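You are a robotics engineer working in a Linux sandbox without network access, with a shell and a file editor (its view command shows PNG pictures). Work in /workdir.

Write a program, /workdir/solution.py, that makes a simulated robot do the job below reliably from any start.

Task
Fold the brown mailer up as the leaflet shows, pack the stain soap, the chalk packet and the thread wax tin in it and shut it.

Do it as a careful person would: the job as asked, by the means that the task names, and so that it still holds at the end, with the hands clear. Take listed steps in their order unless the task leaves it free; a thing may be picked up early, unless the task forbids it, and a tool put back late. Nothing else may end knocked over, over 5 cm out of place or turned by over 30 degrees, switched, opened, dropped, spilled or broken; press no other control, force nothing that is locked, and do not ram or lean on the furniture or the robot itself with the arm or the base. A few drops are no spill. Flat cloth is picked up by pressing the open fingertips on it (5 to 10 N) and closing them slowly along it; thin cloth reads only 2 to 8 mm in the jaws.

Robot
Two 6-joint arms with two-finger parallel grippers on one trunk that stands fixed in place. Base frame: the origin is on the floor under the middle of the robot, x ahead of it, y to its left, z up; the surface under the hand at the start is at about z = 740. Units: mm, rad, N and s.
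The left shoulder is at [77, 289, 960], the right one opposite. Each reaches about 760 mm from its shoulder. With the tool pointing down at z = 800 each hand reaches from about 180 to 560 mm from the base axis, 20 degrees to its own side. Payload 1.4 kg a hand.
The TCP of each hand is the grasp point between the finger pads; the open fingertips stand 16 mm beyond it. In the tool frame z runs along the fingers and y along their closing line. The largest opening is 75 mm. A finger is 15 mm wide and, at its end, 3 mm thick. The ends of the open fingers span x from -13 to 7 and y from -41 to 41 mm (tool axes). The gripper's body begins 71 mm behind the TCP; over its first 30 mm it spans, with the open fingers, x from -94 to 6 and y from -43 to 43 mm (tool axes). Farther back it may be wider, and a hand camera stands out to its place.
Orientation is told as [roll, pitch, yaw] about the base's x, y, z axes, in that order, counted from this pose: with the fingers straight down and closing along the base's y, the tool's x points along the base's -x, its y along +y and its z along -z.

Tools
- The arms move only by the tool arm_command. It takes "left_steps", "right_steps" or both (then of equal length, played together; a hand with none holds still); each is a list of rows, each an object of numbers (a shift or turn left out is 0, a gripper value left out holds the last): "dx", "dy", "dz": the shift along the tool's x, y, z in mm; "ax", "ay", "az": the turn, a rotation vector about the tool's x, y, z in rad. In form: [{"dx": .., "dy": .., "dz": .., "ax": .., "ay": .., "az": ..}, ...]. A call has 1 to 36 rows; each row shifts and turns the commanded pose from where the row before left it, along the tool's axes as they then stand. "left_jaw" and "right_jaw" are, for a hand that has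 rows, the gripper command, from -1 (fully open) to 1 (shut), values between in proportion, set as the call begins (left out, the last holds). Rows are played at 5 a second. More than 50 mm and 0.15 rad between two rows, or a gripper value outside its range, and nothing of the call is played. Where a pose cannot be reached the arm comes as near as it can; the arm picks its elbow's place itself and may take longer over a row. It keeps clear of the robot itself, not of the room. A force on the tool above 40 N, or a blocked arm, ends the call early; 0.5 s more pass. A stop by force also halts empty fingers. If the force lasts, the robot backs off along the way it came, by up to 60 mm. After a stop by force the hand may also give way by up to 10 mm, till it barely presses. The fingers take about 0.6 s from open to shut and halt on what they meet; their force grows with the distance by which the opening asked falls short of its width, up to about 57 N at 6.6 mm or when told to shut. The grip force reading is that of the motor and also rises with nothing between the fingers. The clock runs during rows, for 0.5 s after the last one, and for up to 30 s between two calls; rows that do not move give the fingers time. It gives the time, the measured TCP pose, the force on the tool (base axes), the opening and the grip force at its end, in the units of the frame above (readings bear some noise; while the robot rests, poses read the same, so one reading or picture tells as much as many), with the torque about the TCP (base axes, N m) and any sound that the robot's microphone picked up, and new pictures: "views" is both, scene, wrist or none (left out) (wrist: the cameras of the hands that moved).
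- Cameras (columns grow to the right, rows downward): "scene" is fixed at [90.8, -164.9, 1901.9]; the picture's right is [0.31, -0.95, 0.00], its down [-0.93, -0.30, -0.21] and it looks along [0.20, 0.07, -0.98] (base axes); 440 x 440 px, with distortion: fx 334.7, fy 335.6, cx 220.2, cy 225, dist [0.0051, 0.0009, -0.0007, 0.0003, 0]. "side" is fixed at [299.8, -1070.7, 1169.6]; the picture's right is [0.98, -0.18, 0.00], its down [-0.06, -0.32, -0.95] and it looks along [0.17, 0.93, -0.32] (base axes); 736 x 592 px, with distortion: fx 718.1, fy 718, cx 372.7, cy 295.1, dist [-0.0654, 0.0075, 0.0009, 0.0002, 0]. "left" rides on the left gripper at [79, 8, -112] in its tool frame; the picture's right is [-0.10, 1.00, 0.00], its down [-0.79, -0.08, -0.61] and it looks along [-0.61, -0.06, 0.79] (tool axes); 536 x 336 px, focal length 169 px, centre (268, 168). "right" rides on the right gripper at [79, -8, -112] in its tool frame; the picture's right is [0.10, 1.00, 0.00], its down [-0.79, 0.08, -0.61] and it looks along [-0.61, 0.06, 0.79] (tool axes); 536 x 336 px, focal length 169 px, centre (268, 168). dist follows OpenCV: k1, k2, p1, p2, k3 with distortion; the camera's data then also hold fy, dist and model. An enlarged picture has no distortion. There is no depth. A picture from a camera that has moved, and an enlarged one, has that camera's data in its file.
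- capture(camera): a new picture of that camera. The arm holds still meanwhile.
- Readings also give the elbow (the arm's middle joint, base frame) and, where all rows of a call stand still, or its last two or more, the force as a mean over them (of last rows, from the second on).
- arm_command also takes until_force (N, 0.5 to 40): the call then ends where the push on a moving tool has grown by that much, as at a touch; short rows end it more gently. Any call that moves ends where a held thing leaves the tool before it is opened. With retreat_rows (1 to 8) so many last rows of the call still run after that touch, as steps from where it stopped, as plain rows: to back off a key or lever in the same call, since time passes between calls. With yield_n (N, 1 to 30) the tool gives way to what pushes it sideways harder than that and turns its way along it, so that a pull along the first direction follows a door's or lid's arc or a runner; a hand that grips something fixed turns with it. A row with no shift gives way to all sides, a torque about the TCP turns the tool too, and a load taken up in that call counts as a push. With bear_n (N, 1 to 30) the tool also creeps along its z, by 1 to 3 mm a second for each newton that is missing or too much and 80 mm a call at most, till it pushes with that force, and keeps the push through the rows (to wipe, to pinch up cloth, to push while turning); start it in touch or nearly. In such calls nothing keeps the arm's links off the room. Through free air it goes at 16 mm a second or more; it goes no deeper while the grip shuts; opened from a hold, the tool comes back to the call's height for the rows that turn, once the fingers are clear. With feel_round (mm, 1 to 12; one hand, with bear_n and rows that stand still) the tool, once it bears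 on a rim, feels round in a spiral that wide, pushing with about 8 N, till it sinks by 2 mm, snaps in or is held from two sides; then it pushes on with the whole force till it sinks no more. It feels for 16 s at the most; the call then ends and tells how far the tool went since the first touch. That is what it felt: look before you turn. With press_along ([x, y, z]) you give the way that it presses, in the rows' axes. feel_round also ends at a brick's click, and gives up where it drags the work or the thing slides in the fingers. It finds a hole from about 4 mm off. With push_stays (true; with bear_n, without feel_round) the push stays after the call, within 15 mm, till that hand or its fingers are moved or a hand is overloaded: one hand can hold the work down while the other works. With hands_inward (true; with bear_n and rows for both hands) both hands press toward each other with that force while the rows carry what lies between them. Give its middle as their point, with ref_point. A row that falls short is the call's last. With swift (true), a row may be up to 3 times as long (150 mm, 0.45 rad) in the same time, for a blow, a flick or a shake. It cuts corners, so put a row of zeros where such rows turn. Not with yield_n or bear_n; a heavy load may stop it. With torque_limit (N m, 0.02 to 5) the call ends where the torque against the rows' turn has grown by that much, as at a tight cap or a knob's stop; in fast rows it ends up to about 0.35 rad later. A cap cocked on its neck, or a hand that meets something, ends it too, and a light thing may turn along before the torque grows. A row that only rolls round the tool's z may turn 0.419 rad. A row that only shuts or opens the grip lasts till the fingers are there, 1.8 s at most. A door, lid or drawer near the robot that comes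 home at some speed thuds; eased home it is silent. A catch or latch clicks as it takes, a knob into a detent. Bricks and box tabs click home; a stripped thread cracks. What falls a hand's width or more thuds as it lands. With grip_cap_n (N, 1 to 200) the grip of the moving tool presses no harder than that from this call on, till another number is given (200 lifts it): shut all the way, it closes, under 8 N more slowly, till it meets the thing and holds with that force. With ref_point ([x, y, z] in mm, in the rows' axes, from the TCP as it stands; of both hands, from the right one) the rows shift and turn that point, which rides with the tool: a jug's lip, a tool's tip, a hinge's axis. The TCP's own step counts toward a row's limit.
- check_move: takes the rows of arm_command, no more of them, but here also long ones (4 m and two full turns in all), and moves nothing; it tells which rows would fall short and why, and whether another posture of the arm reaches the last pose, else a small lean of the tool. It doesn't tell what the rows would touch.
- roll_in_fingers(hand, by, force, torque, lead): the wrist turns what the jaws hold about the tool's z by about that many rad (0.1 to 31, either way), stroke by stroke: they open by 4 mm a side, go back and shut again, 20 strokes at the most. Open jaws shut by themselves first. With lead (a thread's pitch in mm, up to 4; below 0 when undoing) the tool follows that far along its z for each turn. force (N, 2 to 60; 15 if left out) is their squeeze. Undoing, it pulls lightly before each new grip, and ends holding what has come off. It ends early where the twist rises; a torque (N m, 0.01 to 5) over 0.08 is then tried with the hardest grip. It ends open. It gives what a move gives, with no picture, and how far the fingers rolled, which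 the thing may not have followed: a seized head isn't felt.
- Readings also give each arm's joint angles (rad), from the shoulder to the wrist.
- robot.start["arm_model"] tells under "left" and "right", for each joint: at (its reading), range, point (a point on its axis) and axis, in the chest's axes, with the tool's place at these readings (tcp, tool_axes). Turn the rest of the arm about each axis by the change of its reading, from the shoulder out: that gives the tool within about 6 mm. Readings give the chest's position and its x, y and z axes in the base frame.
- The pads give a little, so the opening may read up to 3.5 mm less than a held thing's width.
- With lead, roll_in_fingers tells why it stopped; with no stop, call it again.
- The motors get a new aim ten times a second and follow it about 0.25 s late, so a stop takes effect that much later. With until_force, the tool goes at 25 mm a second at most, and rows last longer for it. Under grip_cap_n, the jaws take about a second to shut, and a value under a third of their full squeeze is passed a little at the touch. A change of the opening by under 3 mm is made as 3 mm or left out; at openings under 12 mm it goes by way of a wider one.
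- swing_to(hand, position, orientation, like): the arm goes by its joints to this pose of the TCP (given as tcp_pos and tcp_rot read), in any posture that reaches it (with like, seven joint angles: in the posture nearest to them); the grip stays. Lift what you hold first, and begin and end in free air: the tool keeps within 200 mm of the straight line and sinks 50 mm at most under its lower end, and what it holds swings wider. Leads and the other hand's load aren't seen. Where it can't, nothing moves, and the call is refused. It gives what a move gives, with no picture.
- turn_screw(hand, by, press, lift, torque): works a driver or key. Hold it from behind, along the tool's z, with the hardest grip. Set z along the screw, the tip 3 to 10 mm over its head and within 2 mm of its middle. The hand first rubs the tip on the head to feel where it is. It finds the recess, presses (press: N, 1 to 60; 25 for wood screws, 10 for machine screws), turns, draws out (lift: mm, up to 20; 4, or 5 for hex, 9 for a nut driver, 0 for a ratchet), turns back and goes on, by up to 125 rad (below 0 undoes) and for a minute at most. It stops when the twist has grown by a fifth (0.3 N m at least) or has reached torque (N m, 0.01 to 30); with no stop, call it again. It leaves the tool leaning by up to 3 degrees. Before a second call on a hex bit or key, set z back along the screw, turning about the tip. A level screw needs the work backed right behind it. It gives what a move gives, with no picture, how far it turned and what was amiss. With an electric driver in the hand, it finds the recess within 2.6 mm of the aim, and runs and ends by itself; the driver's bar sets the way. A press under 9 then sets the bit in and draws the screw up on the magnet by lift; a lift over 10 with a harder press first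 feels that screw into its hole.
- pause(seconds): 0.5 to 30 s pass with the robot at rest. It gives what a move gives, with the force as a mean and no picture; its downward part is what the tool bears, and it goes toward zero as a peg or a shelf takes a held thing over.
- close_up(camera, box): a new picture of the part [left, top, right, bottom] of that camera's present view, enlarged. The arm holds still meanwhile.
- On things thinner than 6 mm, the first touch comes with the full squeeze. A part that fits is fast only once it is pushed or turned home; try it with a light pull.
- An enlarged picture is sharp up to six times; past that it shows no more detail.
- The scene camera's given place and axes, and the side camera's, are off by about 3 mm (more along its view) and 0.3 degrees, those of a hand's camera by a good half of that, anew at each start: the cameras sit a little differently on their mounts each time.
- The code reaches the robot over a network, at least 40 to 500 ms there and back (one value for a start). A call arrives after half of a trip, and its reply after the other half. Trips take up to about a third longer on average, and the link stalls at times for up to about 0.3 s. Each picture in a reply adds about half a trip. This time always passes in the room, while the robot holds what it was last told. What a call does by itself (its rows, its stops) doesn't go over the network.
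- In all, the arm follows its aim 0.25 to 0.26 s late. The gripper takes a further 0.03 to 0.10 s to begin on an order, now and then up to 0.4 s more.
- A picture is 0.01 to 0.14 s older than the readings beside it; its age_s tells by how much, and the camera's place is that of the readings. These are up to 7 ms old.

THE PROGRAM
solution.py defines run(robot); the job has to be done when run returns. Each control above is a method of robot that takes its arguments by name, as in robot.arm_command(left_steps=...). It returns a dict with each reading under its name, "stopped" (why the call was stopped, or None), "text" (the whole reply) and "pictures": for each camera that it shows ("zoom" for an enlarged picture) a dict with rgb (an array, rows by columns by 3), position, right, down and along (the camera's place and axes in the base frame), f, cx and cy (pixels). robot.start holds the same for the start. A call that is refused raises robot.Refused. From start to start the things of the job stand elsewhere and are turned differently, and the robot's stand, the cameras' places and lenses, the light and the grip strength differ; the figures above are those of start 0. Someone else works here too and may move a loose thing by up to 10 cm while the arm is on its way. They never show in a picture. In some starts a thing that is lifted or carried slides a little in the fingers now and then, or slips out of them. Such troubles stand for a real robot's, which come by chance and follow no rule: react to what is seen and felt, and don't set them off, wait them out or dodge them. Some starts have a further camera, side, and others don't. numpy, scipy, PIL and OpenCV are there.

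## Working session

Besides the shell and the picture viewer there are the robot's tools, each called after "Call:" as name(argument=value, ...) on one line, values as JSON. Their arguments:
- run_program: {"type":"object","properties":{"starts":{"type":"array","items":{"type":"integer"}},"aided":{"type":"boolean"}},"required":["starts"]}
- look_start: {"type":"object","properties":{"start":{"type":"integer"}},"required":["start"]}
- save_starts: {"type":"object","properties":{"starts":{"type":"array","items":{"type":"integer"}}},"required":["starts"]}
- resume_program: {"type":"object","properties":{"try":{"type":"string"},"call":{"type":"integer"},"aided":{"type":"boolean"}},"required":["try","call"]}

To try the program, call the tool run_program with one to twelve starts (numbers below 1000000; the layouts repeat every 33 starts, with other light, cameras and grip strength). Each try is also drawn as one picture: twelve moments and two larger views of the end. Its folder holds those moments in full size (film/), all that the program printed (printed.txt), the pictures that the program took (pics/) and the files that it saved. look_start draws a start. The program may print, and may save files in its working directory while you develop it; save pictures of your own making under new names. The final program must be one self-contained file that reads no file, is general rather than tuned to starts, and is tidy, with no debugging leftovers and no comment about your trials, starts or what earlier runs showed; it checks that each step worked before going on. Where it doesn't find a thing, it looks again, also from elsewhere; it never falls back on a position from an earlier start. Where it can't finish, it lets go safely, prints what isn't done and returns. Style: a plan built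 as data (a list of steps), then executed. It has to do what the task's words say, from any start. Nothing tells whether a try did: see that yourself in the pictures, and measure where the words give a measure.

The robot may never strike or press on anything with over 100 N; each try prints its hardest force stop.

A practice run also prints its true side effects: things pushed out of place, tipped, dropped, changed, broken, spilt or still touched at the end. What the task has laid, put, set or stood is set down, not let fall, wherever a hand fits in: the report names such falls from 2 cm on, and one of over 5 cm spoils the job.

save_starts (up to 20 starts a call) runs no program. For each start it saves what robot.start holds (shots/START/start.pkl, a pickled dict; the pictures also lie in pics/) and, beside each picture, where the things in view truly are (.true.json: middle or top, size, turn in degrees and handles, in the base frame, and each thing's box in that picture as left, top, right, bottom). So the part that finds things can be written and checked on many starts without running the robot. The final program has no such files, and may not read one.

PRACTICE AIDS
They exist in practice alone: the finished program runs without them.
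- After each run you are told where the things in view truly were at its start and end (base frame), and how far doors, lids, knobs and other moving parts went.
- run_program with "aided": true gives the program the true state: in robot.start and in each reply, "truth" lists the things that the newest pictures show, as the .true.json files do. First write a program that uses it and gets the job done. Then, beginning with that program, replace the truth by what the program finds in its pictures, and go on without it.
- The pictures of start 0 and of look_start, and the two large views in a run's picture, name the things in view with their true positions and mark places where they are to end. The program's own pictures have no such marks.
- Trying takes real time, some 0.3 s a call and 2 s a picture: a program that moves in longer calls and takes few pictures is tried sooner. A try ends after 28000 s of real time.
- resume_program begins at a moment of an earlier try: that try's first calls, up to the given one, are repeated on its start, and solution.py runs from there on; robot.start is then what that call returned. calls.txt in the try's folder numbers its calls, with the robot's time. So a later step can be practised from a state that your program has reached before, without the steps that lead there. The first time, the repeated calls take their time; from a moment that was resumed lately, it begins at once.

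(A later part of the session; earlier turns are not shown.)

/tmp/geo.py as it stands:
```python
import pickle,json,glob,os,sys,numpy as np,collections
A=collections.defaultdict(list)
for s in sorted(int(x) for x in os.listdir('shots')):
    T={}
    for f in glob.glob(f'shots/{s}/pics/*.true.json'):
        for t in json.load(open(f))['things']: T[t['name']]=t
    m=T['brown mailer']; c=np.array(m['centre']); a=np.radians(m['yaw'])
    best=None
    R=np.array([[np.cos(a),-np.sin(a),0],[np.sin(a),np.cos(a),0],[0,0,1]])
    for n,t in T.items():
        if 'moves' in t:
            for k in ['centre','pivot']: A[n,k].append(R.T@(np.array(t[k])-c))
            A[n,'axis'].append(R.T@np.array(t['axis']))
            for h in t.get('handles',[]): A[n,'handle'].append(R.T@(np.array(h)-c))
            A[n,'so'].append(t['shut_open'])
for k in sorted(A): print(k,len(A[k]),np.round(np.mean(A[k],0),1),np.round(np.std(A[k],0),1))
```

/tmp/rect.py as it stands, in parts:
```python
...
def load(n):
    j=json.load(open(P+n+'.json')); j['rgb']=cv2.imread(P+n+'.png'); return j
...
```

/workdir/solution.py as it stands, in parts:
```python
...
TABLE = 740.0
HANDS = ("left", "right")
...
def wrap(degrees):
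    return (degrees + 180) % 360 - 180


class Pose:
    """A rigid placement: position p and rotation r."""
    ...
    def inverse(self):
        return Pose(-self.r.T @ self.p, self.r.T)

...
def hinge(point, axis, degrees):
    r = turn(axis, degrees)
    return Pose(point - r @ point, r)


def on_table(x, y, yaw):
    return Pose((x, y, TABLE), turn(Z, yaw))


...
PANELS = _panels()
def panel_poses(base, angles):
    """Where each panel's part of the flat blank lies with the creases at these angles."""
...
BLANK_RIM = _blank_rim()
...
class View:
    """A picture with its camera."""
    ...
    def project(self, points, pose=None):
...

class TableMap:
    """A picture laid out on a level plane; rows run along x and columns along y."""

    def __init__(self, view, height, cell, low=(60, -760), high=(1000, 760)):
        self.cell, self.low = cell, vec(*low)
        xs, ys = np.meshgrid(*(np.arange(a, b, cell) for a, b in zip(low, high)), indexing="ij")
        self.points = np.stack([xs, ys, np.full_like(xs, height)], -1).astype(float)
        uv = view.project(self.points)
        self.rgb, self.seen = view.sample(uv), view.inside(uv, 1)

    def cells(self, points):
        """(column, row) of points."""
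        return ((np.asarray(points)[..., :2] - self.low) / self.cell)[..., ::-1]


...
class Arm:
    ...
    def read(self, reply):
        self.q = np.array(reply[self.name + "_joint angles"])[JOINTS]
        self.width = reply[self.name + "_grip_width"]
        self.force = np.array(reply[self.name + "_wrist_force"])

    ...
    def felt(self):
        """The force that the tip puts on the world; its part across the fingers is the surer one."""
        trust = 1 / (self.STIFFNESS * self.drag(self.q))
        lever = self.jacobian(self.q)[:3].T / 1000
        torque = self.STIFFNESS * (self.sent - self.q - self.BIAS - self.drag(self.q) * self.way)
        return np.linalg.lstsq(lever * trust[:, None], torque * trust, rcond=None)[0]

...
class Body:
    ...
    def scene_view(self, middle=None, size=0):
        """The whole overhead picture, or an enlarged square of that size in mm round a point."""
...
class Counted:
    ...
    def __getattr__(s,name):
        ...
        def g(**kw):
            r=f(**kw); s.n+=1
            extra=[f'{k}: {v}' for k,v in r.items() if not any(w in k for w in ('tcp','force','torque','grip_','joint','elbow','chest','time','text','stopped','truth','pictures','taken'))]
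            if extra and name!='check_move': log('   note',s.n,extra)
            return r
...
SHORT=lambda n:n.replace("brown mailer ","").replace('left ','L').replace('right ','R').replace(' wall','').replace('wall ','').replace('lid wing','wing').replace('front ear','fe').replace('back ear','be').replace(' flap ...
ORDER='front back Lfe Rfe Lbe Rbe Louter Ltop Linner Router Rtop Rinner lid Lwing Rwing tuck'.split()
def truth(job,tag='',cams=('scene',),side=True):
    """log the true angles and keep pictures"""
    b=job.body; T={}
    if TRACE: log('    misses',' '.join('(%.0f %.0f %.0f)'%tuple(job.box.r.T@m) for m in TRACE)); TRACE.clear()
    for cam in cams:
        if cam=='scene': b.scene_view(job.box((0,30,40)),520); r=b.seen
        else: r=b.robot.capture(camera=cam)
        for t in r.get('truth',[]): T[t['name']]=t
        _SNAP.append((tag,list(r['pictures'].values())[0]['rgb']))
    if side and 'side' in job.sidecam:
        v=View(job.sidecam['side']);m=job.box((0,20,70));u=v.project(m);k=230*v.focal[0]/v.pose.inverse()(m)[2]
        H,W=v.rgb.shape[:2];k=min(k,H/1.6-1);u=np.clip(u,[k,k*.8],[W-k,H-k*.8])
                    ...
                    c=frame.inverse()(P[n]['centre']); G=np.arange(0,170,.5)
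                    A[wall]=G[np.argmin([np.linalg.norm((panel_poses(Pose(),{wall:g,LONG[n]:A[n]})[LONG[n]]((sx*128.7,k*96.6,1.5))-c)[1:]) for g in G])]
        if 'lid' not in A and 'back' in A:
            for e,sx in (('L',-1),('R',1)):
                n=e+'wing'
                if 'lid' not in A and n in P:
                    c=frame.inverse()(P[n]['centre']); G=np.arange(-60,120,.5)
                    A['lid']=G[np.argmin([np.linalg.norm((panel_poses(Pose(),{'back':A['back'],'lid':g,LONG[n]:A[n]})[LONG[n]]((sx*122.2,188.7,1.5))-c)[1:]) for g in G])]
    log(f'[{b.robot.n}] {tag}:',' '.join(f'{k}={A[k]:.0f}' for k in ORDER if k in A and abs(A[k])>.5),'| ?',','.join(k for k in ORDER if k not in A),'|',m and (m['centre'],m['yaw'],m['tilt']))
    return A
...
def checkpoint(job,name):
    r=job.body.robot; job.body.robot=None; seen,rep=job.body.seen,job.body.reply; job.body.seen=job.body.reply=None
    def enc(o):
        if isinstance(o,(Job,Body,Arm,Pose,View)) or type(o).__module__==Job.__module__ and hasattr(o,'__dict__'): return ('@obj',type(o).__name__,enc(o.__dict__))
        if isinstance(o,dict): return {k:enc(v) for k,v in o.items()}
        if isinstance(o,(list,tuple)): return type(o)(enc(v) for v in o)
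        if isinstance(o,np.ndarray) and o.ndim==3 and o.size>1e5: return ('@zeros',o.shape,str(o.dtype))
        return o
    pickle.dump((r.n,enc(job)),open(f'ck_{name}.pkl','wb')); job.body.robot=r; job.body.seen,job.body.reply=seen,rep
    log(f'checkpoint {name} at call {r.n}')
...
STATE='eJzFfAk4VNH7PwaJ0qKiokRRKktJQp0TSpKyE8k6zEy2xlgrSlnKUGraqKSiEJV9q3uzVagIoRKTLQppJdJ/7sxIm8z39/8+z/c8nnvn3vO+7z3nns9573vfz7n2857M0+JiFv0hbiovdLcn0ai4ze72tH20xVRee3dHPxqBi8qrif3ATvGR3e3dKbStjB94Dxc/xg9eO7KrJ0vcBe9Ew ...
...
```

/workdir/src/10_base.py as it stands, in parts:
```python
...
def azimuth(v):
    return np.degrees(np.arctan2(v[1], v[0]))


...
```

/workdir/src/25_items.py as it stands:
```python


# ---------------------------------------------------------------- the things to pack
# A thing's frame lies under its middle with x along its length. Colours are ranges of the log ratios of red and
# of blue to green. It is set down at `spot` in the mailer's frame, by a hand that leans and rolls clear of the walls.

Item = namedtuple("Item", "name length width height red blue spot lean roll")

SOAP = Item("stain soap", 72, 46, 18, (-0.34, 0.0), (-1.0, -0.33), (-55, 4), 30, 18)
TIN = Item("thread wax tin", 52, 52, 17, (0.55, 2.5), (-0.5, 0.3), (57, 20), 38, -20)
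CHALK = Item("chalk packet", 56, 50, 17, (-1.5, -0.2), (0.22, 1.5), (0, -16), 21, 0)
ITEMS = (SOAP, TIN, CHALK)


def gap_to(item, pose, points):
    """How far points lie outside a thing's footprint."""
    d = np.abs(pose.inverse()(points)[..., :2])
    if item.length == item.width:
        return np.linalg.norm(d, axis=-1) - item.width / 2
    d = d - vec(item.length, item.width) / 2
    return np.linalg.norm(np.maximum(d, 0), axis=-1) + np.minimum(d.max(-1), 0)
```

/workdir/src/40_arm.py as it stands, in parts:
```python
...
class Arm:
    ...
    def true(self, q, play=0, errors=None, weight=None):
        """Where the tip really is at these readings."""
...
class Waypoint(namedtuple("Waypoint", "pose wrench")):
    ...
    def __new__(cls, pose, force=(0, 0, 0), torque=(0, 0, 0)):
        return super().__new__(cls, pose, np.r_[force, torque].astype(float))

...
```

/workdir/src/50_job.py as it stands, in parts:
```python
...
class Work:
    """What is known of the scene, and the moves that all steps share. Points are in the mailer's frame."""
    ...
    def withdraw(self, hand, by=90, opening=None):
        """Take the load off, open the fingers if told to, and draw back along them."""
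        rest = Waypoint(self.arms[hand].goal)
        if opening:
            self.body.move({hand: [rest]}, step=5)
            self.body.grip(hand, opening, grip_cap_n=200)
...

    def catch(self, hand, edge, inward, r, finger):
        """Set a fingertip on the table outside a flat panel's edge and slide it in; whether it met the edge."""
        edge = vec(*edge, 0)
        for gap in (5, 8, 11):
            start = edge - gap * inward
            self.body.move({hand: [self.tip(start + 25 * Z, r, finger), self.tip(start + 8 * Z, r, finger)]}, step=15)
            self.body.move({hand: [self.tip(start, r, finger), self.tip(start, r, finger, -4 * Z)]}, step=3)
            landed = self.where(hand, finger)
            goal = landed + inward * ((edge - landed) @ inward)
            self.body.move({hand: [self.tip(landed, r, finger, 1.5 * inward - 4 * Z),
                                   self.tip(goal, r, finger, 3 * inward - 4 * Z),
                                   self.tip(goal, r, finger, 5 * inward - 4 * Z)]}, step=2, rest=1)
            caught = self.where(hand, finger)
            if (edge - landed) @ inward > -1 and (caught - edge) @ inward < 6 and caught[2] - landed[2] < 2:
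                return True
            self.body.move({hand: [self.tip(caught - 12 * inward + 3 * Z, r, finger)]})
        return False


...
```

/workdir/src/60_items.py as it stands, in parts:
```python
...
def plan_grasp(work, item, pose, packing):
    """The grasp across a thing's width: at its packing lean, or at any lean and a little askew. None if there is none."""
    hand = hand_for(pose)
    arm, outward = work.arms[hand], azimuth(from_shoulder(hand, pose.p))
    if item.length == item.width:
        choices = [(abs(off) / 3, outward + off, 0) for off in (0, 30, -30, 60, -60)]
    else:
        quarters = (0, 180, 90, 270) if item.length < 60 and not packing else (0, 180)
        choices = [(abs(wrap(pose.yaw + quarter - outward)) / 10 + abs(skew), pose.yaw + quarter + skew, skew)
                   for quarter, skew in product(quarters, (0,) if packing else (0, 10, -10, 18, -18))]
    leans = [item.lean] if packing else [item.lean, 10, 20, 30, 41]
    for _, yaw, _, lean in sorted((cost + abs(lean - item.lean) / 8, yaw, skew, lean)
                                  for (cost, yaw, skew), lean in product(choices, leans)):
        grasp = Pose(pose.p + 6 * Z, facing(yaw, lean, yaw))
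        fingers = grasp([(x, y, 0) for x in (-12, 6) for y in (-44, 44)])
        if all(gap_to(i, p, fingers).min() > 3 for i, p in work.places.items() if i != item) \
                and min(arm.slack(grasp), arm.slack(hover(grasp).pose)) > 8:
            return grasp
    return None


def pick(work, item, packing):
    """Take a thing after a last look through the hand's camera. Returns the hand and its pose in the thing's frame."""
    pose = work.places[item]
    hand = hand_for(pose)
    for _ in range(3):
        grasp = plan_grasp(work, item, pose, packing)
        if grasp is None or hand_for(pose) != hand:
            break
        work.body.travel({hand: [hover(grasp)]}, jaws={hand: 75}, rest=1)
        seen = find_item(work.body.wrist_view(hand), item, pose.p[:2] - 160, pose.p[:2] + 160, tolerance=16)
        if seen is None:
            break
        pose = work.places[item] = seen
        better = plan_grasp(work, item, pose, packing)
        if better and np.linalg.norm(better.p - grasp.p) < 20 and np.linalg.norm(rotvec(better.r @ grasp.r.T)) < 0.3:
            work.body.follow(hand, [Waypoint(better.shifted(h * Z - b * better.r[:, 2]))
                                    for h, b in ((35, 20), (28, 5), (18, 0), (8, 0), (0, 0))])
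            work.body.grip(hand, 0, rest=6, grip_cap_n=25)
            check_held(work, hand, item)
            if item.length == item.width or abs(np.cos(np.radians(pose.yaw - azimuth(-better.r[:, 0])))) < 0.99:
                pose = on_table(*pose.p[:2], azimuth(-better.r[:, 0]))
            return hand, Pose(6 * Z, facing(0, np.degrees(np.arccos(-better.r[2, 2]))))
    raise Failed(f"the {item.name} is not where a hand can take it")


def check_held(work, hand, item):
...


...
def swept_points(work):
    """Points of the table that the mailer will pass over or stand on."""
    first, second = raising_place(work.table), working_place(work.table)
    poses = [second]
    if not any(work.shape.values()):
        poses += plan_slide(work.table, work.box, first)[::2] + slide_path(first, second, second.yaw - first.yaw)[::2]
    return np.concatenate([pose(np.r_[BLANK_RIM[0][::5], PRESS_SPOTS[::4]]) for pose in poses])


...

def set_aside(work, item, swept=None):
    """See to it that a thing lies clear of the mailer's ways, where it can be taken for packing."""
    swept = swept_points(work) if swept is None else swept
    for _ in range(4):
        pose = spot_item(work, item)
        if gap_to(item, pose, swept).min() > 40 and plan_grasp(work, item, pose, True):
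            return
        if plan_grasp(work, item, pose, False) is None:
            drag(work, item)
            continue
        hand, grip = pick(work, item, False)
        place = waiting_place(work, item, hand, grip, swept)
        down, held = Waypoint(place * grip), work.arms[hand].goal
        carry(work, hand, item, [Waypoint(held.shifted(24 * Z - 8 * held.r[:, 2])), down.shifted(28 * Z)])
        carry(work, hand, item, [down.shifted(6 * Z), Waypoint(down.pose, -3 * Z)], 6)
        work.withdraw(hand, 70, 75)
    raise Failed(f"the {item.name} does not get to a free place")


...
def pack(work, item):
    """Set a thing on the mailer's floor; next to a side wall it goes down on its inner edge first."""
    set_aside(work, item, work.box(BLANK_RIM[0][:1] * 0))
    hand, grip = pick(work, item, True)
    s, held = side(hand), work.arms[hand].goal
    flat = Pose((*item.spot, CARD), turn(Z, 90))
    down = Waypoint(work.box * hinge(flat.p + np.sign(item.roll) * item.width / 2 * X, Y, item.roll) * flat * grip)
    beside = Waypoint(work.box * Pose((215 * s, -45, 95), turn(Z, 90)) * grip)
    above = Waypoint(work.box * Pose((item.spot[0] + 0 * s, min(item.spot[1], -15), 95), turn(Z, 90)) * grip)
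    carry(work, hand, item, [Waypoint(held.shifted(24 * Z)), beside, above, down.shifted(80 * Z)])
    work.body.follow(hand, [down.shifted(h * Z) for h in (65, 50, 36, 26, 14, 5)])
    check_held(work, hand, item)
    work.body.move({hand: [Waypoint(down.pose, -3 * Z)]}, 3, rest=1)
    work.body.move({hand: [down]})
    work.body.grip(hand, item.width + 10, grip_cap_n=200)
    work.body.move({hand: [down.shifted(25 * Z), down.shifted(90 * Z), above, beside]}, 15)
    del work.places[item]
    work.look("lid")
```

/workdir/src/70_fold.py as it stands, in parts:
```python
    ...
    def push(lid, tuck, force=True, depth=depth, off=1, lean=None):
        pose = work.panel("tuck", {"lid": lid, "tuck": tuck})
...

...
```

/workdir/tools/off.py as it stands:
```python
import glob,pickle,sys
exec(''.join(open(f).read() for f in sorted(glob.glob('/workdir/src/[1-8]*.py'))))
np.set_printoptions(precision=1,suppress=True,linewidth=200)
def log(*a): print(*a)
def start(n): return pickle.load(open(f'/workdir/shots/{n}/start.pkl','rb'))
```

```bash
cd /workdir && cat tools/geo.py && ls runs/$(ls runs | tail -1) && head -c 1500 runs/$(ls runs | tail -1)/calls.txt; cat mont.py
```

```text
# offline geometry of the hands, for clearance checks and drawings
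def _box(x,y,h,d=8):
    g=[np.linspace(a,b,max(2,int(abs(b-a)/d)+2)) for a,b in (x,y,h)]
    P=np.stack(np.meshgrid(*g,indexing='ij'),-1); m=np.ones(P.shape[:3],bool); m[1:-1,1:-1,1:-1]=False
    return P[m]*[1,1,-1]
def _cyl(a,b,r,d=9):
    a,b=np.array(a,float),np.array(b,float);w=unit(b-a);u=unit(np.cross(w,X if abs(w[0])<.9 else Y));v=np.cross(w,u)
    t=np.linspace(0,2*np.pi,max(6,int(6.28*r/d)),endpoint=False);ring=np.cos(t)[:,None]*u+np.sin(t)[:,None]*v
    return np.concatenate([a+(b-a)*s+ring*r for s in np.linspace(0,1,int(np.linalg.norm(b-a)/d)+2)]+[a+ring*r/2,b+ring*r/2])
def _finger():
    P=[]
    for h in list(np.arange(0,30,2.))+list(np.arange(30,76,4.)):
        lo=np.interp(h,[0,54,60,64,76],[-6,-55,-72,-94,-94]); t=np.interp(h,[0,22,70,76],[2.5,7,23,24])
        for x in np.linspace(lo,6,max(3,int((6-lo)/4))):
            P+=[(x,0,-h),(x,t*np.interp(x,[-94,-20,6],[.45,1,1]),-h)]
        for y in np.linspace(0,t,max(2,int(t/3)))[1:-1]: P+=[(6,y,-h)]
    return np.array(P)
FINGER=_finger()
PLATE=np.concatenate([_box((-84,9),(-43,43),(87,105)),_box((-42,6),(-30,30),(76,87)),_box((-88,-67),(-20,20),(105,130)),_cyl((-44,0,-105),(-44,0,-212),29)])
def hand_points(arm,q,opening):
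    tip,P,A=arm.chain(q); s=1 if arm.name=='left' else -1
    cam=np.concatenate([_cyl((-15,0,-143),(92,0,-143),7),_box((72,102),(-14+8*s,14+8*s),(120,152))])
    f=FINGER+[0,opening/2,0]
    w=tip((-44,0,-182)); out=A[4]*np.sign(A[4]@(P[4]-w)); out=-out if (P[4]-w)@(tip.p-P[0])*0<0 else out
    parts={'f+':tip(f),'f-':tip(f*[1,-1,1]),'body':tip(PLATE),'cam':tip(cam),
      'j5':_cyl(w+out*30,w+out*98,31),'j4':_cyl(P[3]-A[3]*38,P[3]+A[3]*38,34),'link':_cyl(P[3],w+out*65,26),'fore':_cyl(P[2]+(P[3]-P[2])*.3+np.cross(unit(P[3]-P[2]),A[3])*35*np.sign(np.cross(P[3]-P[2],A[3])[2]),P[3],34,14)}
    return parts
def panel_gap(name,pose,pts):
    d=pose.inverse()(pts); poly=np.array(PANELS[name][3],float); a=poly; b=np.roll(poly,-1,0); e=b-a
    w=d[:,None,:2]-a; t=np.clip((w*e).sum(-1)/(e*e).sum(-1),0,1); dist=np.linalg.norm(w-t[...,None]*e,axis=-1).min(1)
    y=d[:,1:2]; cross=((a[:,1]>y)!=(b[:,1]>y))&(d[:,0:1]<a[:,0]+(y-a[:,1])*e[:,0]/np.where(e[:,1]==0,1e-9,e[:,1]))
    dist=np.where(cross.sum(1)%2==1,0,dist)
    return np.hypot(dist,np.maximum(np.abs(d[:,2]-1.5)-1.5,0))
def clearances(parts,box,angles,limit=15):
    out={}; poses=panel_poses(box,angles)
    for k,pts in parts.items():
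        for n,p in poses.items():
            d=p.inverse()(pts); poly=np.array(PANELS[n][3]); m=(np.abs(d[:,2])<limit+3)&(d[:,:2]>poly.min(0)-limit).all(1)&(d[:,:2]<poly.max(0)+limit).all(1)
            if m.any():
                g=panel_gap(n,p,pts[m]).min()
                if g<limit: out[k,n]=g
        z=pts[:,2].min()-TABLE
        if z<limit: out[k,'table']=z
    return out
def draw(box,angles,hands,az=-20,el=30,size=420,span=620,label='',centre=(0,10,90)):
    e=turn(Z,box.yaw-90+az)@turn(Y,-el)@X; r=unit(np.cross(Z,e)); u=np.cross(e,r); c=box(centre); k=size/span
    pr=lambda p:np.stack([size/2+k*(p-c)@r,size/2-k*(p-c)@u],-1); im=np.full((size,size,3),235,np.uint8); zb=np.full((size,size),-1e9)
    yy,xx=np.mgrid[:size,:size]; base=c+((xx-size/2)/k)[...,None]*r+((size/2-yy)/k)[...,None]*u
    for n,p in panel_poses(box,angles).items():
        P=p(np.c_[np.array(PANELS[n][3]),np.full(len(PANELS[n][3]),1.5)]); m=np.zeros((size,size),np.uint8); q=np.round(pr(P)).astype(np.int32)
        cv2.fillPoly(m,[q],1); cv2.polylines(m,[q],True,2); nn=p.r[:,2]; den=nn@e; z=((P[0]-base)@nn)/(den if abs(den)>.02 else .02); ok=(m>0)&(z>zb); zb[ok]=z[ok]
        im[ok]=np.array([110,160,200])*(.6+.4*abs(nn@unit(e+Z+r*.5))); im[ok&(m==2)]=40
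    for j,parts in enumerate(hands):
        for n,pts in parts.items():
            q=np.round(pr(pts)).astype(int); z=(pts-c)@e; col={'f':(0,0,200),'b':(60,60,60),'c':(200,0,0),'j':(0,130,0),'l':(0,130,130)}[n[0]] if n!='fore' else (170,170,170)
            for dx,dy in ((0,0),(1,0),(0,1),(1,1)):
                a=q+[dx,dy]; ok=((a>=0)&(a<size)).all(1); a,zz=a[ok],z[ok]; ok=zz>zb[a[:,1],a[:,0]]; im[a[ok,1],a[ok,0]]=col
    cv2.putText(im,label,(3,14),0,.45,(0,0,0),1,cv2.LINE_AA); return im

from scipy.spatial import cKDTree
def self_gaps(arms,qs,opening={'left':40,'right':40}):
    a,b=(np.concatenate([v[::2] for v in hand_points(arms[h],qs[h],opening[h]).values()]) for h in HANDS); out=[min(cKDTree(a).query(b)[0].min(),fore_gap(arms['left'],qs['left'],b),fore_gap(arms['right'],qs['right'],a))]
    for p in (a,b):
        d=np.stack([p[:,0]-135,np.abs(p[:,1])-470,np.maximum(875-p[:,2],p[:,2]-925)],-1)
        out.append(np.minimum(np.linalg.norm(np.maximum(d,0),axis=-1),np.where(p[:,2]<925,np.hypot(p[:,0],p[:,1])-90,999)).min())
    return np.array(out)

def fore_gap(arm,q,pts):
    P=arm.chain(q)[1]; e=P[3]-P[2]; t=np.clip((pts-P[2])@e/(e@e),0,.8)
    return np.linalg.norm(pts-P[2]-t[:,None]*e,axis=1).min()-65
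calls.txt
ck_in.pkl
ck_press.pkl
film
film.png
log.txt
pics
printed.txt
s000_over.jpg
s001_over.jpg
s002_single.jpg
s003_single.jpg
s004_l26_t99.jpg
s005_l26_t99.jpg
s006_l40_t109.jpg
s007_l40_t109.jpg
s008_l54_t116.jpg
s009_l54_t116.jpg
s010_l59_t116.jpg
s011_l59_t116.jpg
s012_l64_t115.jpg
s013_l64_t115.jpg
s014_l68_t113.jpg
s015_l68_t113.jpg
s016_open.jpg
s017_open.jpg
s018_down.jpg
s019_down.jpg
s020_press.jpg
s021_press.jpg
s022_free.jpg
s023_free.jpg
s024_end.jpg
s025_end.jpg
s026_later.jpg
s027_later.jpg
solution.py
1 2.4 s arm_command
2 2.8 s capture
3 3.5 s close_up
4 6.3 s arm_command
5 6.6 s capture
6 10.4 s arm_command
7 10.7 s capture
8 13.7 s arm_command
9 14.0 s capture
10 19.6 s arm_command
11 20.0 s capture
12 23.8 s arm_command
13 24.2 s capture
14 28.2 s arm_command
15 28.5 s capture
16 32.1 s arm_command
17 32.6 s capture
18 35.4 s arm_command
19 37.9 s arm_command
20 38.3 s capture
21 42.0 s arm_command
22 42.4 s capture
23 45.4 s arm_command
24 45.8 s capture
25 51.4 s arm_command
26 51.8 s capture
27 55.6 s arm_command
28 55.9 s capture
29 60.1 s arm_command
30 60.5 s capture
31 64.2 s arm_command
32 64.5 s capture
33 67.4 s arm_command
34 70.8 s arm_command
35 73.5 s arm_command
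36 78.5 s arm_command
37 81.0 s arm_command
38 83.9 s arm_command
39 84.3 s close_up
40 85.0 s close_up
41 85.5 s close_up
42 88.8 s arm_command
43 91.5 s arm_command
44 94.9 s arm_command
45 97.3 s arm_command
46 99.9 s arm_command
47 100.2 s close_up
48 101.0 s close_up
49 101.6 s close_up
50 105.0 s arm_command
51 109.1 s arm_command
52 111.8 s arm_command
53 113.9 s arm_command
54 115.8 s arm_command
55 118.3 s arm_command
56 119.6 s arm_command
57 124.5 s arm_command
58 127.1 s arm_command
59 127.5 s close_up
60 133.0 s arm_command
61 138.7 s arm_command
62 139.2 s close_up
63 155.2 s pause
64 158.5 s arm_command
65 160.6 s arm_command
66 164.2 s arm_command
67 164.6 s close_up
68 167.0 s arm_command
69 170.5 s arm_command
70 174.6 s arm_command
71 176.7 s arm_command
72 178.6 s arm_command
import sys,cv2,numpy as np
def mont(files,out,cols=3,h=440,labels=None):
    ims=[]
    for i,f in enumerate(files):
        im=cv2.imread(f) if isinstance(f,str) else f
        im=cv2.resize(im,(int(im.shape[1]*h/im.shape[0]),h),interpolation=cv2.INTER_AREA if im.shape[0]>h else cv2.INTER_CUBIC)
        lab=labels[i] if labels else (f.split('/')[-1][:-4] if isinstance(f,str) else str(i))
        cv2.putText(im,lab,(3,16),0,.55,(0,255,255),1,cv2.LINE_AA)
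        ims.append(im)
    rows=[np.hstack(ims[i:i+cols]) for i in range(0,len(ims),cols)]
    W=max(r.shape[1] for r in rows)
    cv2.imwrite(out,np.vstack([np.pad(r,((0,0),(0,W-r.shape[1]),(0,0))) for r in rows]))
if __name__=='__main__':
    mont(sys.argv[4:],sys.argv[1],int(sys.argv[2]),int(sys.argv[3]))
```

```bash
cd /workdir && ls shots/1 shots/1/pics && python3 -c "
import json
for t in json.load(open('shots/1/pics/000_scene.true.json')): print(t)
" | cut -c1-330; cat tools/t_items.py | head -40; ls runs/057_start14/pics | head
```

```text
shots/1:
pics
start.pkl

shots/1/pics:
000_left.json
000_left.png
000_left.true.json
000_right.json
000_right.png
000_right.true.json
000_scene.json
000_scene.png
000_scene.true.json
000_side.json
000_side.png
000_side.true.json
time_s
things
exec(open('/workdir/tools/off.py').read())
import json,time
for cam in ('scene','left','right'):
  print(cam)
  for n in range(20):
    v=View(start(n)['pictures'][cam]); T={}
    for c in ('scene','side','left','right'):
        try: T.update({t['name']:t for t in json.load(open(f'shots/{n}/pics/000_{c}.true.json'))['things']})
        except FileNotFoundError: pass
    vis={t['name'] for t in json.load(open(f'shots/{n}/pics/000_{cam}.true.json'))['things']}
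    out=[];t0=time.time()
    for it in ITEMS:
        p=find_item(v,it,(120,-700),(900,650)); t=T[it.name]
        out.append(it.name.split()[-1]+(' none'+('*' if it.name in vis else '') if p is None else ' %.0f,%.0f,%.0f'%(*(p.p[:2]-t['centre'][:2]),0 if it is TIN else (p.yaw-t['yaw']+90)%180-90)))
    print(n,' | '.join(out),end='    ' if n%2==0 else '\n')
print(time.time()-t0)
579_zoom.json
579_zoom.png
584_zoom.json
584_zoom.png
585_zoom.json
585_zoom.png
593_zoom.json
593_zoom.png
594_zoom.json
594_zoom.png
```

```bash
cd /workdir && python3 -c "
import json
for t in json.load(open('shots/1/pics/000_scene.true.json'))['things']: print(t)
for t in json.load(open('shots/1/pics/000_side.true.json'))['things']: 
    if 'mailer' not in t['name']: print(t)
" | cut -c1-260; cat runs/057_start14/pics/579_zoom.json | head -c 700; python3 mont.py v/a.png 4 330 shots/{1,5,7,17}/pics/000_scene.png shots/{1,5,7,17}/pics/000_side.png 2>&1 | tail -1
```

```text
{'name': 'brown mailer', 'centre': [360.0, -90.0, 741.0], 'size': [206.0, 123.0, 3.0], 'yaw': 161.0, 'tilt': 0, 'foot_top_z': [740.0, 743.0], 'box': [159, 184, 216, 245]}
{'name': 'stain soap', 'centre': [240.0, 327.0, 749.0], 'size': [72.0, 46.0, 18.0], 'yaw': -109.0, 'tilt': 0, 'foot_top_z': [740.0, 758.0]}
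{'name': 'brown mailer inside', 'top': [359.0, -94.0, 743.0], 'size': [162.0, 96.0], 'yaw': 161.0}
{'name': 'chalk packet', 'centre': [497.0, 311.0, 748.0], 'size': [56.0, 50.0, 17.0], 'yaw': 46.0, 'tilt': 0, 'foot_top_z': [740.0, 757.0], 'box': [77, 267, 95, 283]}
{'name': 'thread wax tin', 'centre': [214.0, -458.0, 748.0], 'size': [52.0, 52.0, 17.0], 'yaw': 87.0, 'tilt': 0, 'foot_top_z': [740.0, 757.0]}
{'name': 'brown mailer back wall', 'centre': [329.0, -181.0, 741.0], 'moves': 'turns', 'axis': [-0.95, 0.32, 0.0], 'pivot': [340.0, -148.0, 741.0], 'now': -0.0, 'shut_open': [90.0, 0.0], 'box': [191, 174, 231, 227]}
{'name': 'brown mailer lid', 'centre': [299.0, -270.0, 741.0], 'moves': 'turns', 'axis': [-0.95, 0.32, 0.0], 'pivot': [318.0, -213.0, 741.0], 'now': -0.0, 'shut_open': [90.0, 0.0], 'box': [204, 160, 257, 215]}
{'name': 'brown mailer left back ear', 'centre': [450.0, -221.0, 741.0], 'handles': [[472.0, -224.0, 741.0]], 'moves': 'turns', 'axis': [-0.32, -0.95, 0.0], 'pivot': [424.0, -214.0, 741.0], 'now': 0.0, 'shut_open': [90.0, 0.0], 'box': [181, 169, 202, 181]}
{'name': 'brown mailer left lid wing', 'centre': [410.0, -309.0, 741.0], 'handles': [[431.0, -329.0, 741.0]], 'moves': 'turns', 'axis': [-0.32, -0.95, 0.0], 'pivot': [387.0, -298.0, 741.0], 'now': 0.0, 'shut_open': [90.0, 0.0], 'box': [203, 151, 228, 175]}
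{'name': 'brown mailer right back ear', 'centre': [209.0, -138.0, 741.0], 'handles': [[190.0, -128.0, 741.0]], 'moves': 'turns', 'axis': [0.32, 0.95, 0.0], 'pivot': [235.0, -149.0, 741.0], 'now': 0.0, 'shut_open': [90.0, 0.0], 'box': [216, 218, 236, 239]}
{'name': 'brown mailer left outer wall', 'centre': [491.0, -134.0, 741.0], 'moves': 'turns', 'axis': [-0.32, -0.95, 0.0], 'pivot': [458.0, -123.0, 741.0], 'now': 0.0, 'shut_open': [90.0, 0.0], 'box': [150, 171, 184, 199]}
{'name': 'brown mailer right front ear', 'centre': [270.0, 41.0, 741.0], 'handles': [[248.0, 44.0, 741.0]], 'moves': 'turns', 'axis': [0.32, 0.95, 0.0], 'pivot': [297.0, 34.0, 741.0], 'now': -0.0, 'shut_open': [90.0, 0.0], 'box': [172, 245, 194, 265]}
{'name': 'brown mailer right lid wing', 'centre': [187.0, -233.0, 741.0], 'handles': [[158.0, -236.0, 741.0]], 'moves': 'turns', 'axis': [0.32, 0.95, 0.0], 'pivot': [212.0, -239.0, 741.0], 'now': 0.0, 'shut_open': [90.0, 0.0], 'box': [231, 200, 257, 221]}
{'name': 'brown mailer right outer wall', 'centre': [230.0, -45.0, 741.0], 'moves': 'turns', 'axis': [0.32, 0.95, 0.0], 'pivot': [262.0, -57.0, 741.0], 'now': 0.0, 'shut_open': [90.0, 0.0], 'box': [188, 227, 226, 261]}
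{'name': 'brown mailer left wall top', 'centre': [527.0, -147.0, 741.0], 'moves': 'turns', 'axis': [-0.32, -0.95, 0.0], 'pivot': [523.0, -145.0, 741.0], 'now': 0.0, 'shut_open': [90.0, 0.0], 'box': [150, 172, 170, 184]}
{'name': 'brown mailer front wall', 'centre': [391.0, 1.0, 741.0], 'moves': 'turns', 'axis': [0.95, -0.32, 0.0], 'pivot': [380.0, -32.0, 741.0], 'now': 0.0, 'shut_open': [90.0, 0.0], 'box': [156, 200, 187, 254]}
{'name': 'stain soap', 'centre': [240.0, 327.0, 749.0], 'size': [72.0, 46.0, 18.0], 'yaw': -109.0, 'tilt': 0, 'foot_top_z': [740.0, 758.0], 'box': [232, 225, 246, 244]}
{'name': 'chalk packet', 'centre': [497.0, 311.0, 748.0], 'size': [56.0, 50.0, 17.0], 'yaw': 46.0, 'tilt': 0, 'foot_top_z': [740.0, 757.0], 'box': [322, 211, 342, 227]}
{'name': 'thread wax tin', 'centre': [214.0, -458.0, 748.0], 'size': [52.0, 52.0, 17.0], 'yaw': 87.0, 'tilt': 0, 'foot_top_z': [740.0, 757.0], 'box': [327, 438, 365, 475]}
{"position": [28.2, -1011.7, 1200.5], "right": [0.9107, -0.4131, 0.0], "down": [-0.1348, -0.2971, -0.9453], "along": [0.3905, 0.8609, -0.3263], "f": 1863.7, "cx": 463.9, "cy": 285.0, "age_s": 0.019}
```

View /workdir/v/a.png

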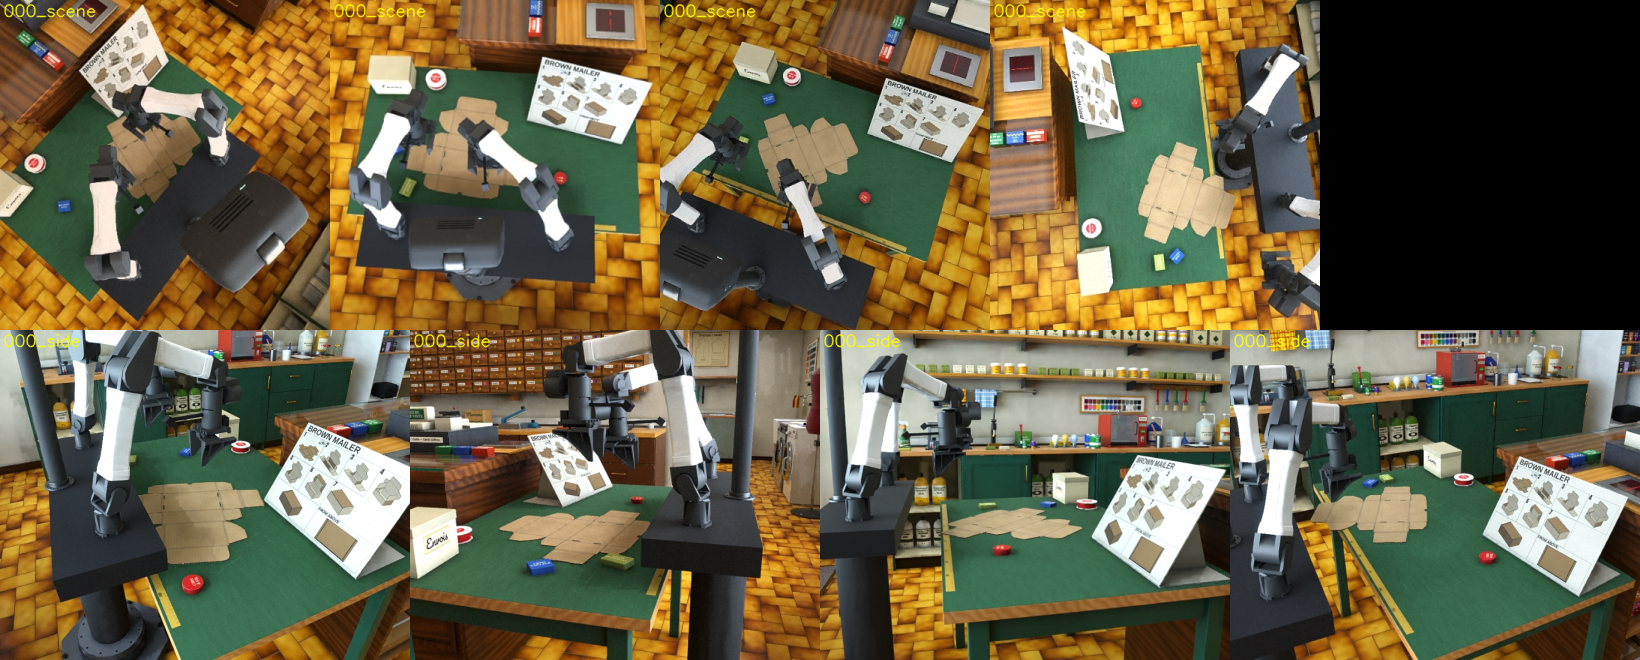

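```bash
cd /workdir && python3 - <<'E'
import re
s=open('src/25_items.py').read()
s=s.replace('''SOAP = Item("stain soap", 72, 46, 18, (-0.34, 0.0), (-1.0, -0.33), (-55, 4), 30, 18)
TIN = Item("thread wax tin", 52, 52, 17, (0.55, 2.5), (-0.5, 0.3), (57, 20), 38, -20)
CHALK = Item("chalk packet", 56, 50, 17, (-1.5, -0.2), (0.22, 1.5), (0, -16), 21, 0)
ITEMS = (SOAP, TIN, CHALK)''','''SOAP = Item("stain soap", 72, 46, 18, (-0.34, 0.0), (-1.0, -0.33), (-55, 4), 30, 18)
CHALK = Item("chalk packet", 56, 50, 17, (-1.5, -0.2), (0.22, 1.5), (3, -16), 21, 0)
TIN = Item("thread wax tin", 52, 52, 17, (0.55, 2.5), (-0.5, 0.3), (57, 24), 38, -20)
ITEMS = (SOAP, CHALK, TIN)''')
open('src/25_items.py','w').write(s)
s=open('src/60_items.py').read()
s=s.replace('''        quarters = (0, 180, 90, 270) if item.length < 60 and not packing else (0, 180)
''','''        quarters = (0, 90, 180, 270) if item.length < 60 else (0, 180)
''')
s=s.replace('''            check_held(work, hand, item)
            if item.length == item.width or abs(np.cos(np.radians(pose.yaw - azimuth(-better.r[:, 0])))) < 0.99:
                pose = on_table(*pose.p[:2], azimuth(-better.r[:, 0]))
            return''','''            check_held(work, hand, item)
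            return''')
s=s.replace('''    if not any(work.shape.values()):
''','''    if not work.shape["front"]:
''')
s=s.replace('''def set_aside(work, item, swept=None):
    """See to it that a thing lies clear of the mailer's ways, where it can be taken for packing."""
    swept = swept_points(work) if swept is None else swept
''','''def set_aside(work, item, swept):
    """See to it that a thing lies clear of the swept points, where it can be taken for packing."""
''')
s=s.replace('''    set_aside(work, item, work.box(BLANK_RIM[0][:1] * 0))
''','''    set_aside(work, item, work.box([(x, y, 0) for x in (-100, 0, 100) for y in (-60, 60)]))
''')
s=s.replace('''hinge(flat.p + np.sign(item.roll) * item.width / 2 * X, Y, item.roll)''','''hinge(flat.p + np.sign(item.roll) * item.width / 2 * X, Y, item.roll)''')
s=s.replace("item.spot[0] + 0 * s","item.spot[0]")
open('src/60_items.py','w').write(s)
E
cat > src/90_run.py <<'E'


def attempt(work, name, step, *arguments):
    """Carry out one step, beginning it anew after a trouble. Returns whether it was done."""
    for again in range(3):
        try:
            if again and work.table:
                work.look()
            step(work, *arguments)
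            return True
        except (Failed, work.body.robot.Refused) as trouble:
            print(f"Trouble at '{name}': {trouble}.")
            work.let_go()
    return False


def run(robot):
    work = Work(robot)
    for index, entry in enumerate(PLAN):
        if not attempt(work, *entry):
            print("Not done:", "; ".join(name for name, *_ in PLAN[index:]))
            return
    print("The mailer is folded, packed and shut.")
E
python3 - <<'E'
s=open('/workdir/src/50_job.py').read()
s=s.replace('''    def catch(self''','''    def let_go(self):
        """After a trouble: take the load off both hands, free the fingers and draw them back."""
        for hand in sorted(HANDS, key=lambda h: np.linalg.norm(self.arms[h].push[:3])):
            arm = self.arms[hand]
            if arm.goal.p[2] < TABLE + 200:
                try:
                    self.withdraw(hand, 70, min(75, arm.width + 25) if 0.8 < arm.width else None)
                except (Failed, self.body.robot.Refused) as trouble:
                    print(f"The {hand} hand does not draw back freely: {trouble}.")

    def catch(self''')
open('/workdir/src/50_job.py','w').write(s)
E
cat > exp/dev.py <<'E'

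# ---- development harness
import pickle, base64, zlib, traceback, time as _time
np.set_printoptions(precision=1, suppress=True, linewidth=220)
_SNAP=[0]; TAG=['']
def log(*a):
    open('log.txt','a').write(' '.join(f'{x:.1f}' if isinstance(x,(float,np.floating)) else str(x) for x in a)+'\n')
class Counted:
    def __init__(s,robot,n=0): s._r=robot; s.n=n; s.start=robot.start; s.Refused=robot.Refused; s.last=robot.start; s.pic=robot.start
    def __getattr__(s,name):
        f=getattr(s._r,name)
        def g(**kw):
            r=f(**kw); s.n+=1; s.last=r
            if r.get('pictures'): s.pic=r
            extra=[f'{k}: {v}' for k,v in r.items() if not any(w in k for w in ('tcp','force','torque','grip_','joint','elbow','chest','time','text','stopped','truth','pictures','taken'))]
            if r.get('stopped'): extra.append(r['stopped'])
            if extra and name!='check_move': log('   note',s.n,extra)
            return r
        return g
SHORT=lambda n:n.replace("brown mailer ","").replace('left ','L').replace('right ','R').replace(' wall','').replace('wall ','').replace('lid wing','wing').replace('front ear','fe').replace('back ear','be').replace(' flap','')
ORDER='front back Lfe Rfe Lbe Rbe Louter Ltop Linner Router Rtop Rinner lid Lwing Rwing tuck'.split()
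LONG={SHORT(n):n for n in PANELS}
def angles_of(T):
    A={SHORT(n):t['now'] for n,t in T.items() if 'now' in t}
    m=T.get('brown mailer')
    if m:
        P={SHORT(n):t for n,t in T.items()}; frame=on_table(*m['centre'][:2],m['yaw'])
        for wall,k in (('back',1),('front',-1)):
            for e,sx in (('L',-1),('R',1)):
                n=e+wall[0]+'e'
                if wall not in A and n in P:
                    c=frame.inverse()(P[n]['centre']); G=np.arange(0,170,2.)
                    A[wall]=G[np.argmin([np.linalg.norm((panel_poses(Pose(),{wall:g,LONG[n]:A[n]})[LONG[n]]((sx*128.7,k*96.6,1.5))-c)[1:]) for g in G])]
    return A
def snap(tag,rgb):
    cv2.imwrite(f's{_SNAP[0]:03d}_{tag.replace(" ","_")}.jpg',rgb[:,:,::-1]); _SNAP[0]+=1
def report(work,tag,T):
    A=angles_of(T); m=T.get('brown mailer'); out=''
    if m:
        out='box %.0f %.0f %.0f tilt %d'%(*m['centre'][:2],m['yaw'],m['tilt'])
        if work.box: out+=' err %.1f %.1f %.1f'%(*(work.box.p[:2]-m['centre'][:2]),wrap(work.box.yaw-m['yaw']))
    items=[]
    for it in ITEMS:
        if it.name in T and work.box and np.abs(work.box.inverse()(T[it.name]['centre'])[:2]).max()<130:
            t=T[it.name]; fr=on_table(*m['centre'][:2],m['yaw']) if m else work.box
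            items.append('%s(%.0f %.0f %.0f y%.0f t%d)'%(it.name.split()[-1],*fr.inverse()(t['centre']),wrap(t['yaw']-fr.yaw),t['tilt']))
    log(f'[{work.body.robot.n}] {tag}:',' '.join(f'{k}={A[k]:.0f}'+(f'({work.shape[LONG[k]]:.0f})' if abs(A[k]-work.shape[LONG[k]])>3.5 else '') for k in ORDER if k in A and (abs(A[k])>1.5 or work.shape[LONG[k]])),'|',out,*items)
    return A
def things(r): return {t['name']:t for t in r.get('truth',[])}
def side_picture(work,tag,point=None,size=460):
    b=work.body
    if 'side' not in work.sidecam: return {}
    v=View(work.sidecam['side']);m=work.box((0,20,70)) if point is None else point;u=v.project(m);k=size/2*v.focal[0]/v.pose.inverse()(m)[2]
    H,W=v.rgb.shape[:2];k=min(k,H/1.6-1);u=np.clip(u,[k,k*.8],[W-k,H-k*.8])
    r=b.robot.close_up(camera='side',box=[int(u[0]-k),int(u[1]-k*.8),int(u[0]+k),int(u[1]+k*.8)])
    snap(tag,r['pictures']['zoom']['rgb']); return things(r)
def truth(work,tag='',side=True,scene=True):
    T={}
    if scene or 'side' not in work.sidecam: v=work.body.scene_view(work.box((0,30,40)),520); T=things(work.body.robot.pic); snap(tag,v.rgb)
    if side: T.update(side_picture(work,tag))
    return report(work,tag,T)
def keep(work,tag,view,T):
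    pickle.dump(dict(tag=tag,png=cv2.imencode('.png',view.rgb)[1],focal=view.focal,centre=view.centre,dist=view.dist,p=view.pose.p,r=view.pose.r,box=work.box and (work.box.p,work.box.yaw),shape=dict(work.shape),truth=T),open(f'look_{work.body.robot.n:04d}.pkl','wb'))
def where(work,*hands,tag=''):
    for h in hands:
        a=work.arms[h];p=a.pose()
        log('   ',tag,h[0],'tip',work.box.inverse()(p.p),'miss',work.box.r.T@(p.p-a.goal.p),'read',-work.box.r.T@a.force,'felt',work.box.r.T@a.felt(),'w',a.width)
_look=Work.look
def look(self,*a,**k):
    try: return _look(self,*a,**k)
    finally:
        r=self.body.robot.pic
        if 'zoom' in r['pictures']:
            view=View(r['pictures']['zoom'],self.body.overhead); T=things(r); snap(TAG[0],view.rgb)
            if SIDE and self.shape['front']: T.update(side_picture(self,TAG[0]))
            keep(self,TAG[0],view,T); report(self,TAG[0],T)
Work.look=look
_find=find_item
def find_item(view,item,*a,**k):
    p=_find(view,item,*a,**k); r=WORK[0].body.robot; t=things(r.pic).get(item.name); cam=list(r.pic['pictures'])[0]
    if cam!='scene' or p is None: log(f'    [{r.n}] {cam} {item.name}:',None if p is None else '%.0f %.0f %.0f'%(*p.p[:2],p.yaw),'' if not t else 'true %.0f %.0f %.0f y%.0f t%d'%(*t['centre'],t['yaw'],t['tilt']))
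    if cam in HANDS: keep(WORK[0],'wrist '+item.name,view,things(r.pic))
    return p
WORK=[None]
def enc(o):
    if isinstance(o,Item): return ('@item',o.name)
    if isinstance(o,Counted): return None
    if isinstance(o,TableMap): return ('@obj','TableMap',dict(cell=o.cell,low=o.low))
    if isinstance(o,(Work,Body,Arm,Pose,View,Table)): return ('@obj',type(o).__name__,enc(o.__dict__))
    if isinstance(o,dict): return {enc(k):enc(v) for k,v in o.items()}
    if isinstance(o,(list,tuple)): return type(o)(enc(v) for v in o)
    if isinstance(o,np.ndarray) and o.ndim==3 and o.size>1e5: return ('@zeros',o.shape,str(o.dtype))
    if isinstance(o,np.ndarray) and o.size>5e4: return ('@half',np.minimum(o,255).astype(np.uint8))
    return o
def dec(o):
    if isinstance(o,tuple) and o and isinstance(o[0],str) and o[0][:1]=='@':
        if o[0]=='@obj': c=globals()[o[1]];x=c.__new__(c);x.__dict__.update(dec(o[2]));return x
        if o[0]=='@zeros': return np.zeros(o[1],o[2])
        if o[0]=='@half': return o[1].astype(float)
        if o[0]=='@item': return next(i for i in ITEMS if i.name==o[1])
    if isinstance(o,dict): return {dec(k):dec(v) for k,v in o.items()}
    if isinstance(o,(list,tuple)): return type(o)(dec(v) for v in o)
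    return o
def checkpoint(work,name,nxt):
    pickle.dump((work.body.robot.n,nxt,enc(work)),open(f'ck_{name}.pkl','wb'))
def short_name(entry): return entry[1].__name__+''.join('_'+(a.name.split()[-1] if isinstance(a,Item) else a[0] if isinstance(a,str) else str(len(a))) for a in entry[2:])
def steps(work,first,last=None,retry=True):
    names=[short_name(e) for e in PLAN]
    a=names.index(first) if first else 0; b=names.index(last)+1 if last else len(PLAN)
    for i in range(a,b):
        TAG[0]=names[i]; checkpoint(work,names[i],names[i])
        if retry:
            if not attempt(work,*PLAN[i]): log('GAVE UP at',names[i]); return False
        else: PLAN[i][1](work,*PLAN[i][2:])
    checkpoint(work,names[b] if b<len(PLAN) else 'end',names[b] if b<len(PLAN) else None)
    log('END time',work.body.robot.last['time'],'calls',work.body.robot.n); return True
_let_go=Work.let_go
def let_go(self):
    log(f'[{self.body.robot.n}] TROUBLE in',TAG[0],':',traceback.format_exc().strip().split('\n')[-1],'@',[f'{f.name}:{f.lineno}' for f in traceback.extract_tb(sys.exc_info()[2])][1:])
    if self.box: where(self,*HANDS); truth(self,'trouble')
    _let_go(self)
Work.let_go=let_go
import sys
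SIDE=False
def run(robot):
    nxt=None
    if STATE:
        n,nxt,e=pickle.loads(zlib.decompress(base64.b64decode(STATE))); work=dec(e); work.body.robot=Counted(robot,n); work.arms=work.body.arms
    else:
        work=Work(Counted(robot)); work.sidecam={k:v for k,v in robot.start['pictures'].items() if k=='side'}
    WORK[0]=work
    try: experiment(work,nxt)
    except Exception:
        log(traceback.format_exc())
        if work.box: where(work,*HANDS); truth(work,'crash')
E
cat > exp/all.py <<'E'
def experiment(work,nxt):
    steps(work,nxt)
E
cat > build.py <<'E'
#!/usr/bin/env python3
"""build.py EXPERIMENT [CHECKPOINT.pkl]: assemble a development solution.py; build.py final: the program itself"""
import sys,glob,base64,zlib,pickle
src=''.join(open(f).read() for f in sorted(glob.glob('src/[1-9]*.py')))
state=None
if len(sys.argv)>2:
    raw=open(sys.argv[2],'rb').read(); state=base64.b64encode(zlib.compress(raw)).decode()
    print('try',sys.argv[2].split('/')[-2],'call',pickle.loads(raw)[0])
out=src if sys.argv[1]=='final' else src+open('exp/dev.py').read()+f'\nSTATE={state!r}\n'+open(f'exp/{sys.argv[1]}.py').read()
compile(out,'solution.py','exec'); open('solution.py','w').write(out)
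E
sed -i 's/\[1-8\]/[1-9]/' tools/off.py
mkdir -p old/exp_v1 && cd exp && for f in *.py; do case $f in dev.py|all.py) ;; *) mv $f ../old/exp_v1/;; esac; done; ls
```

```text
all.py
dev.py
```

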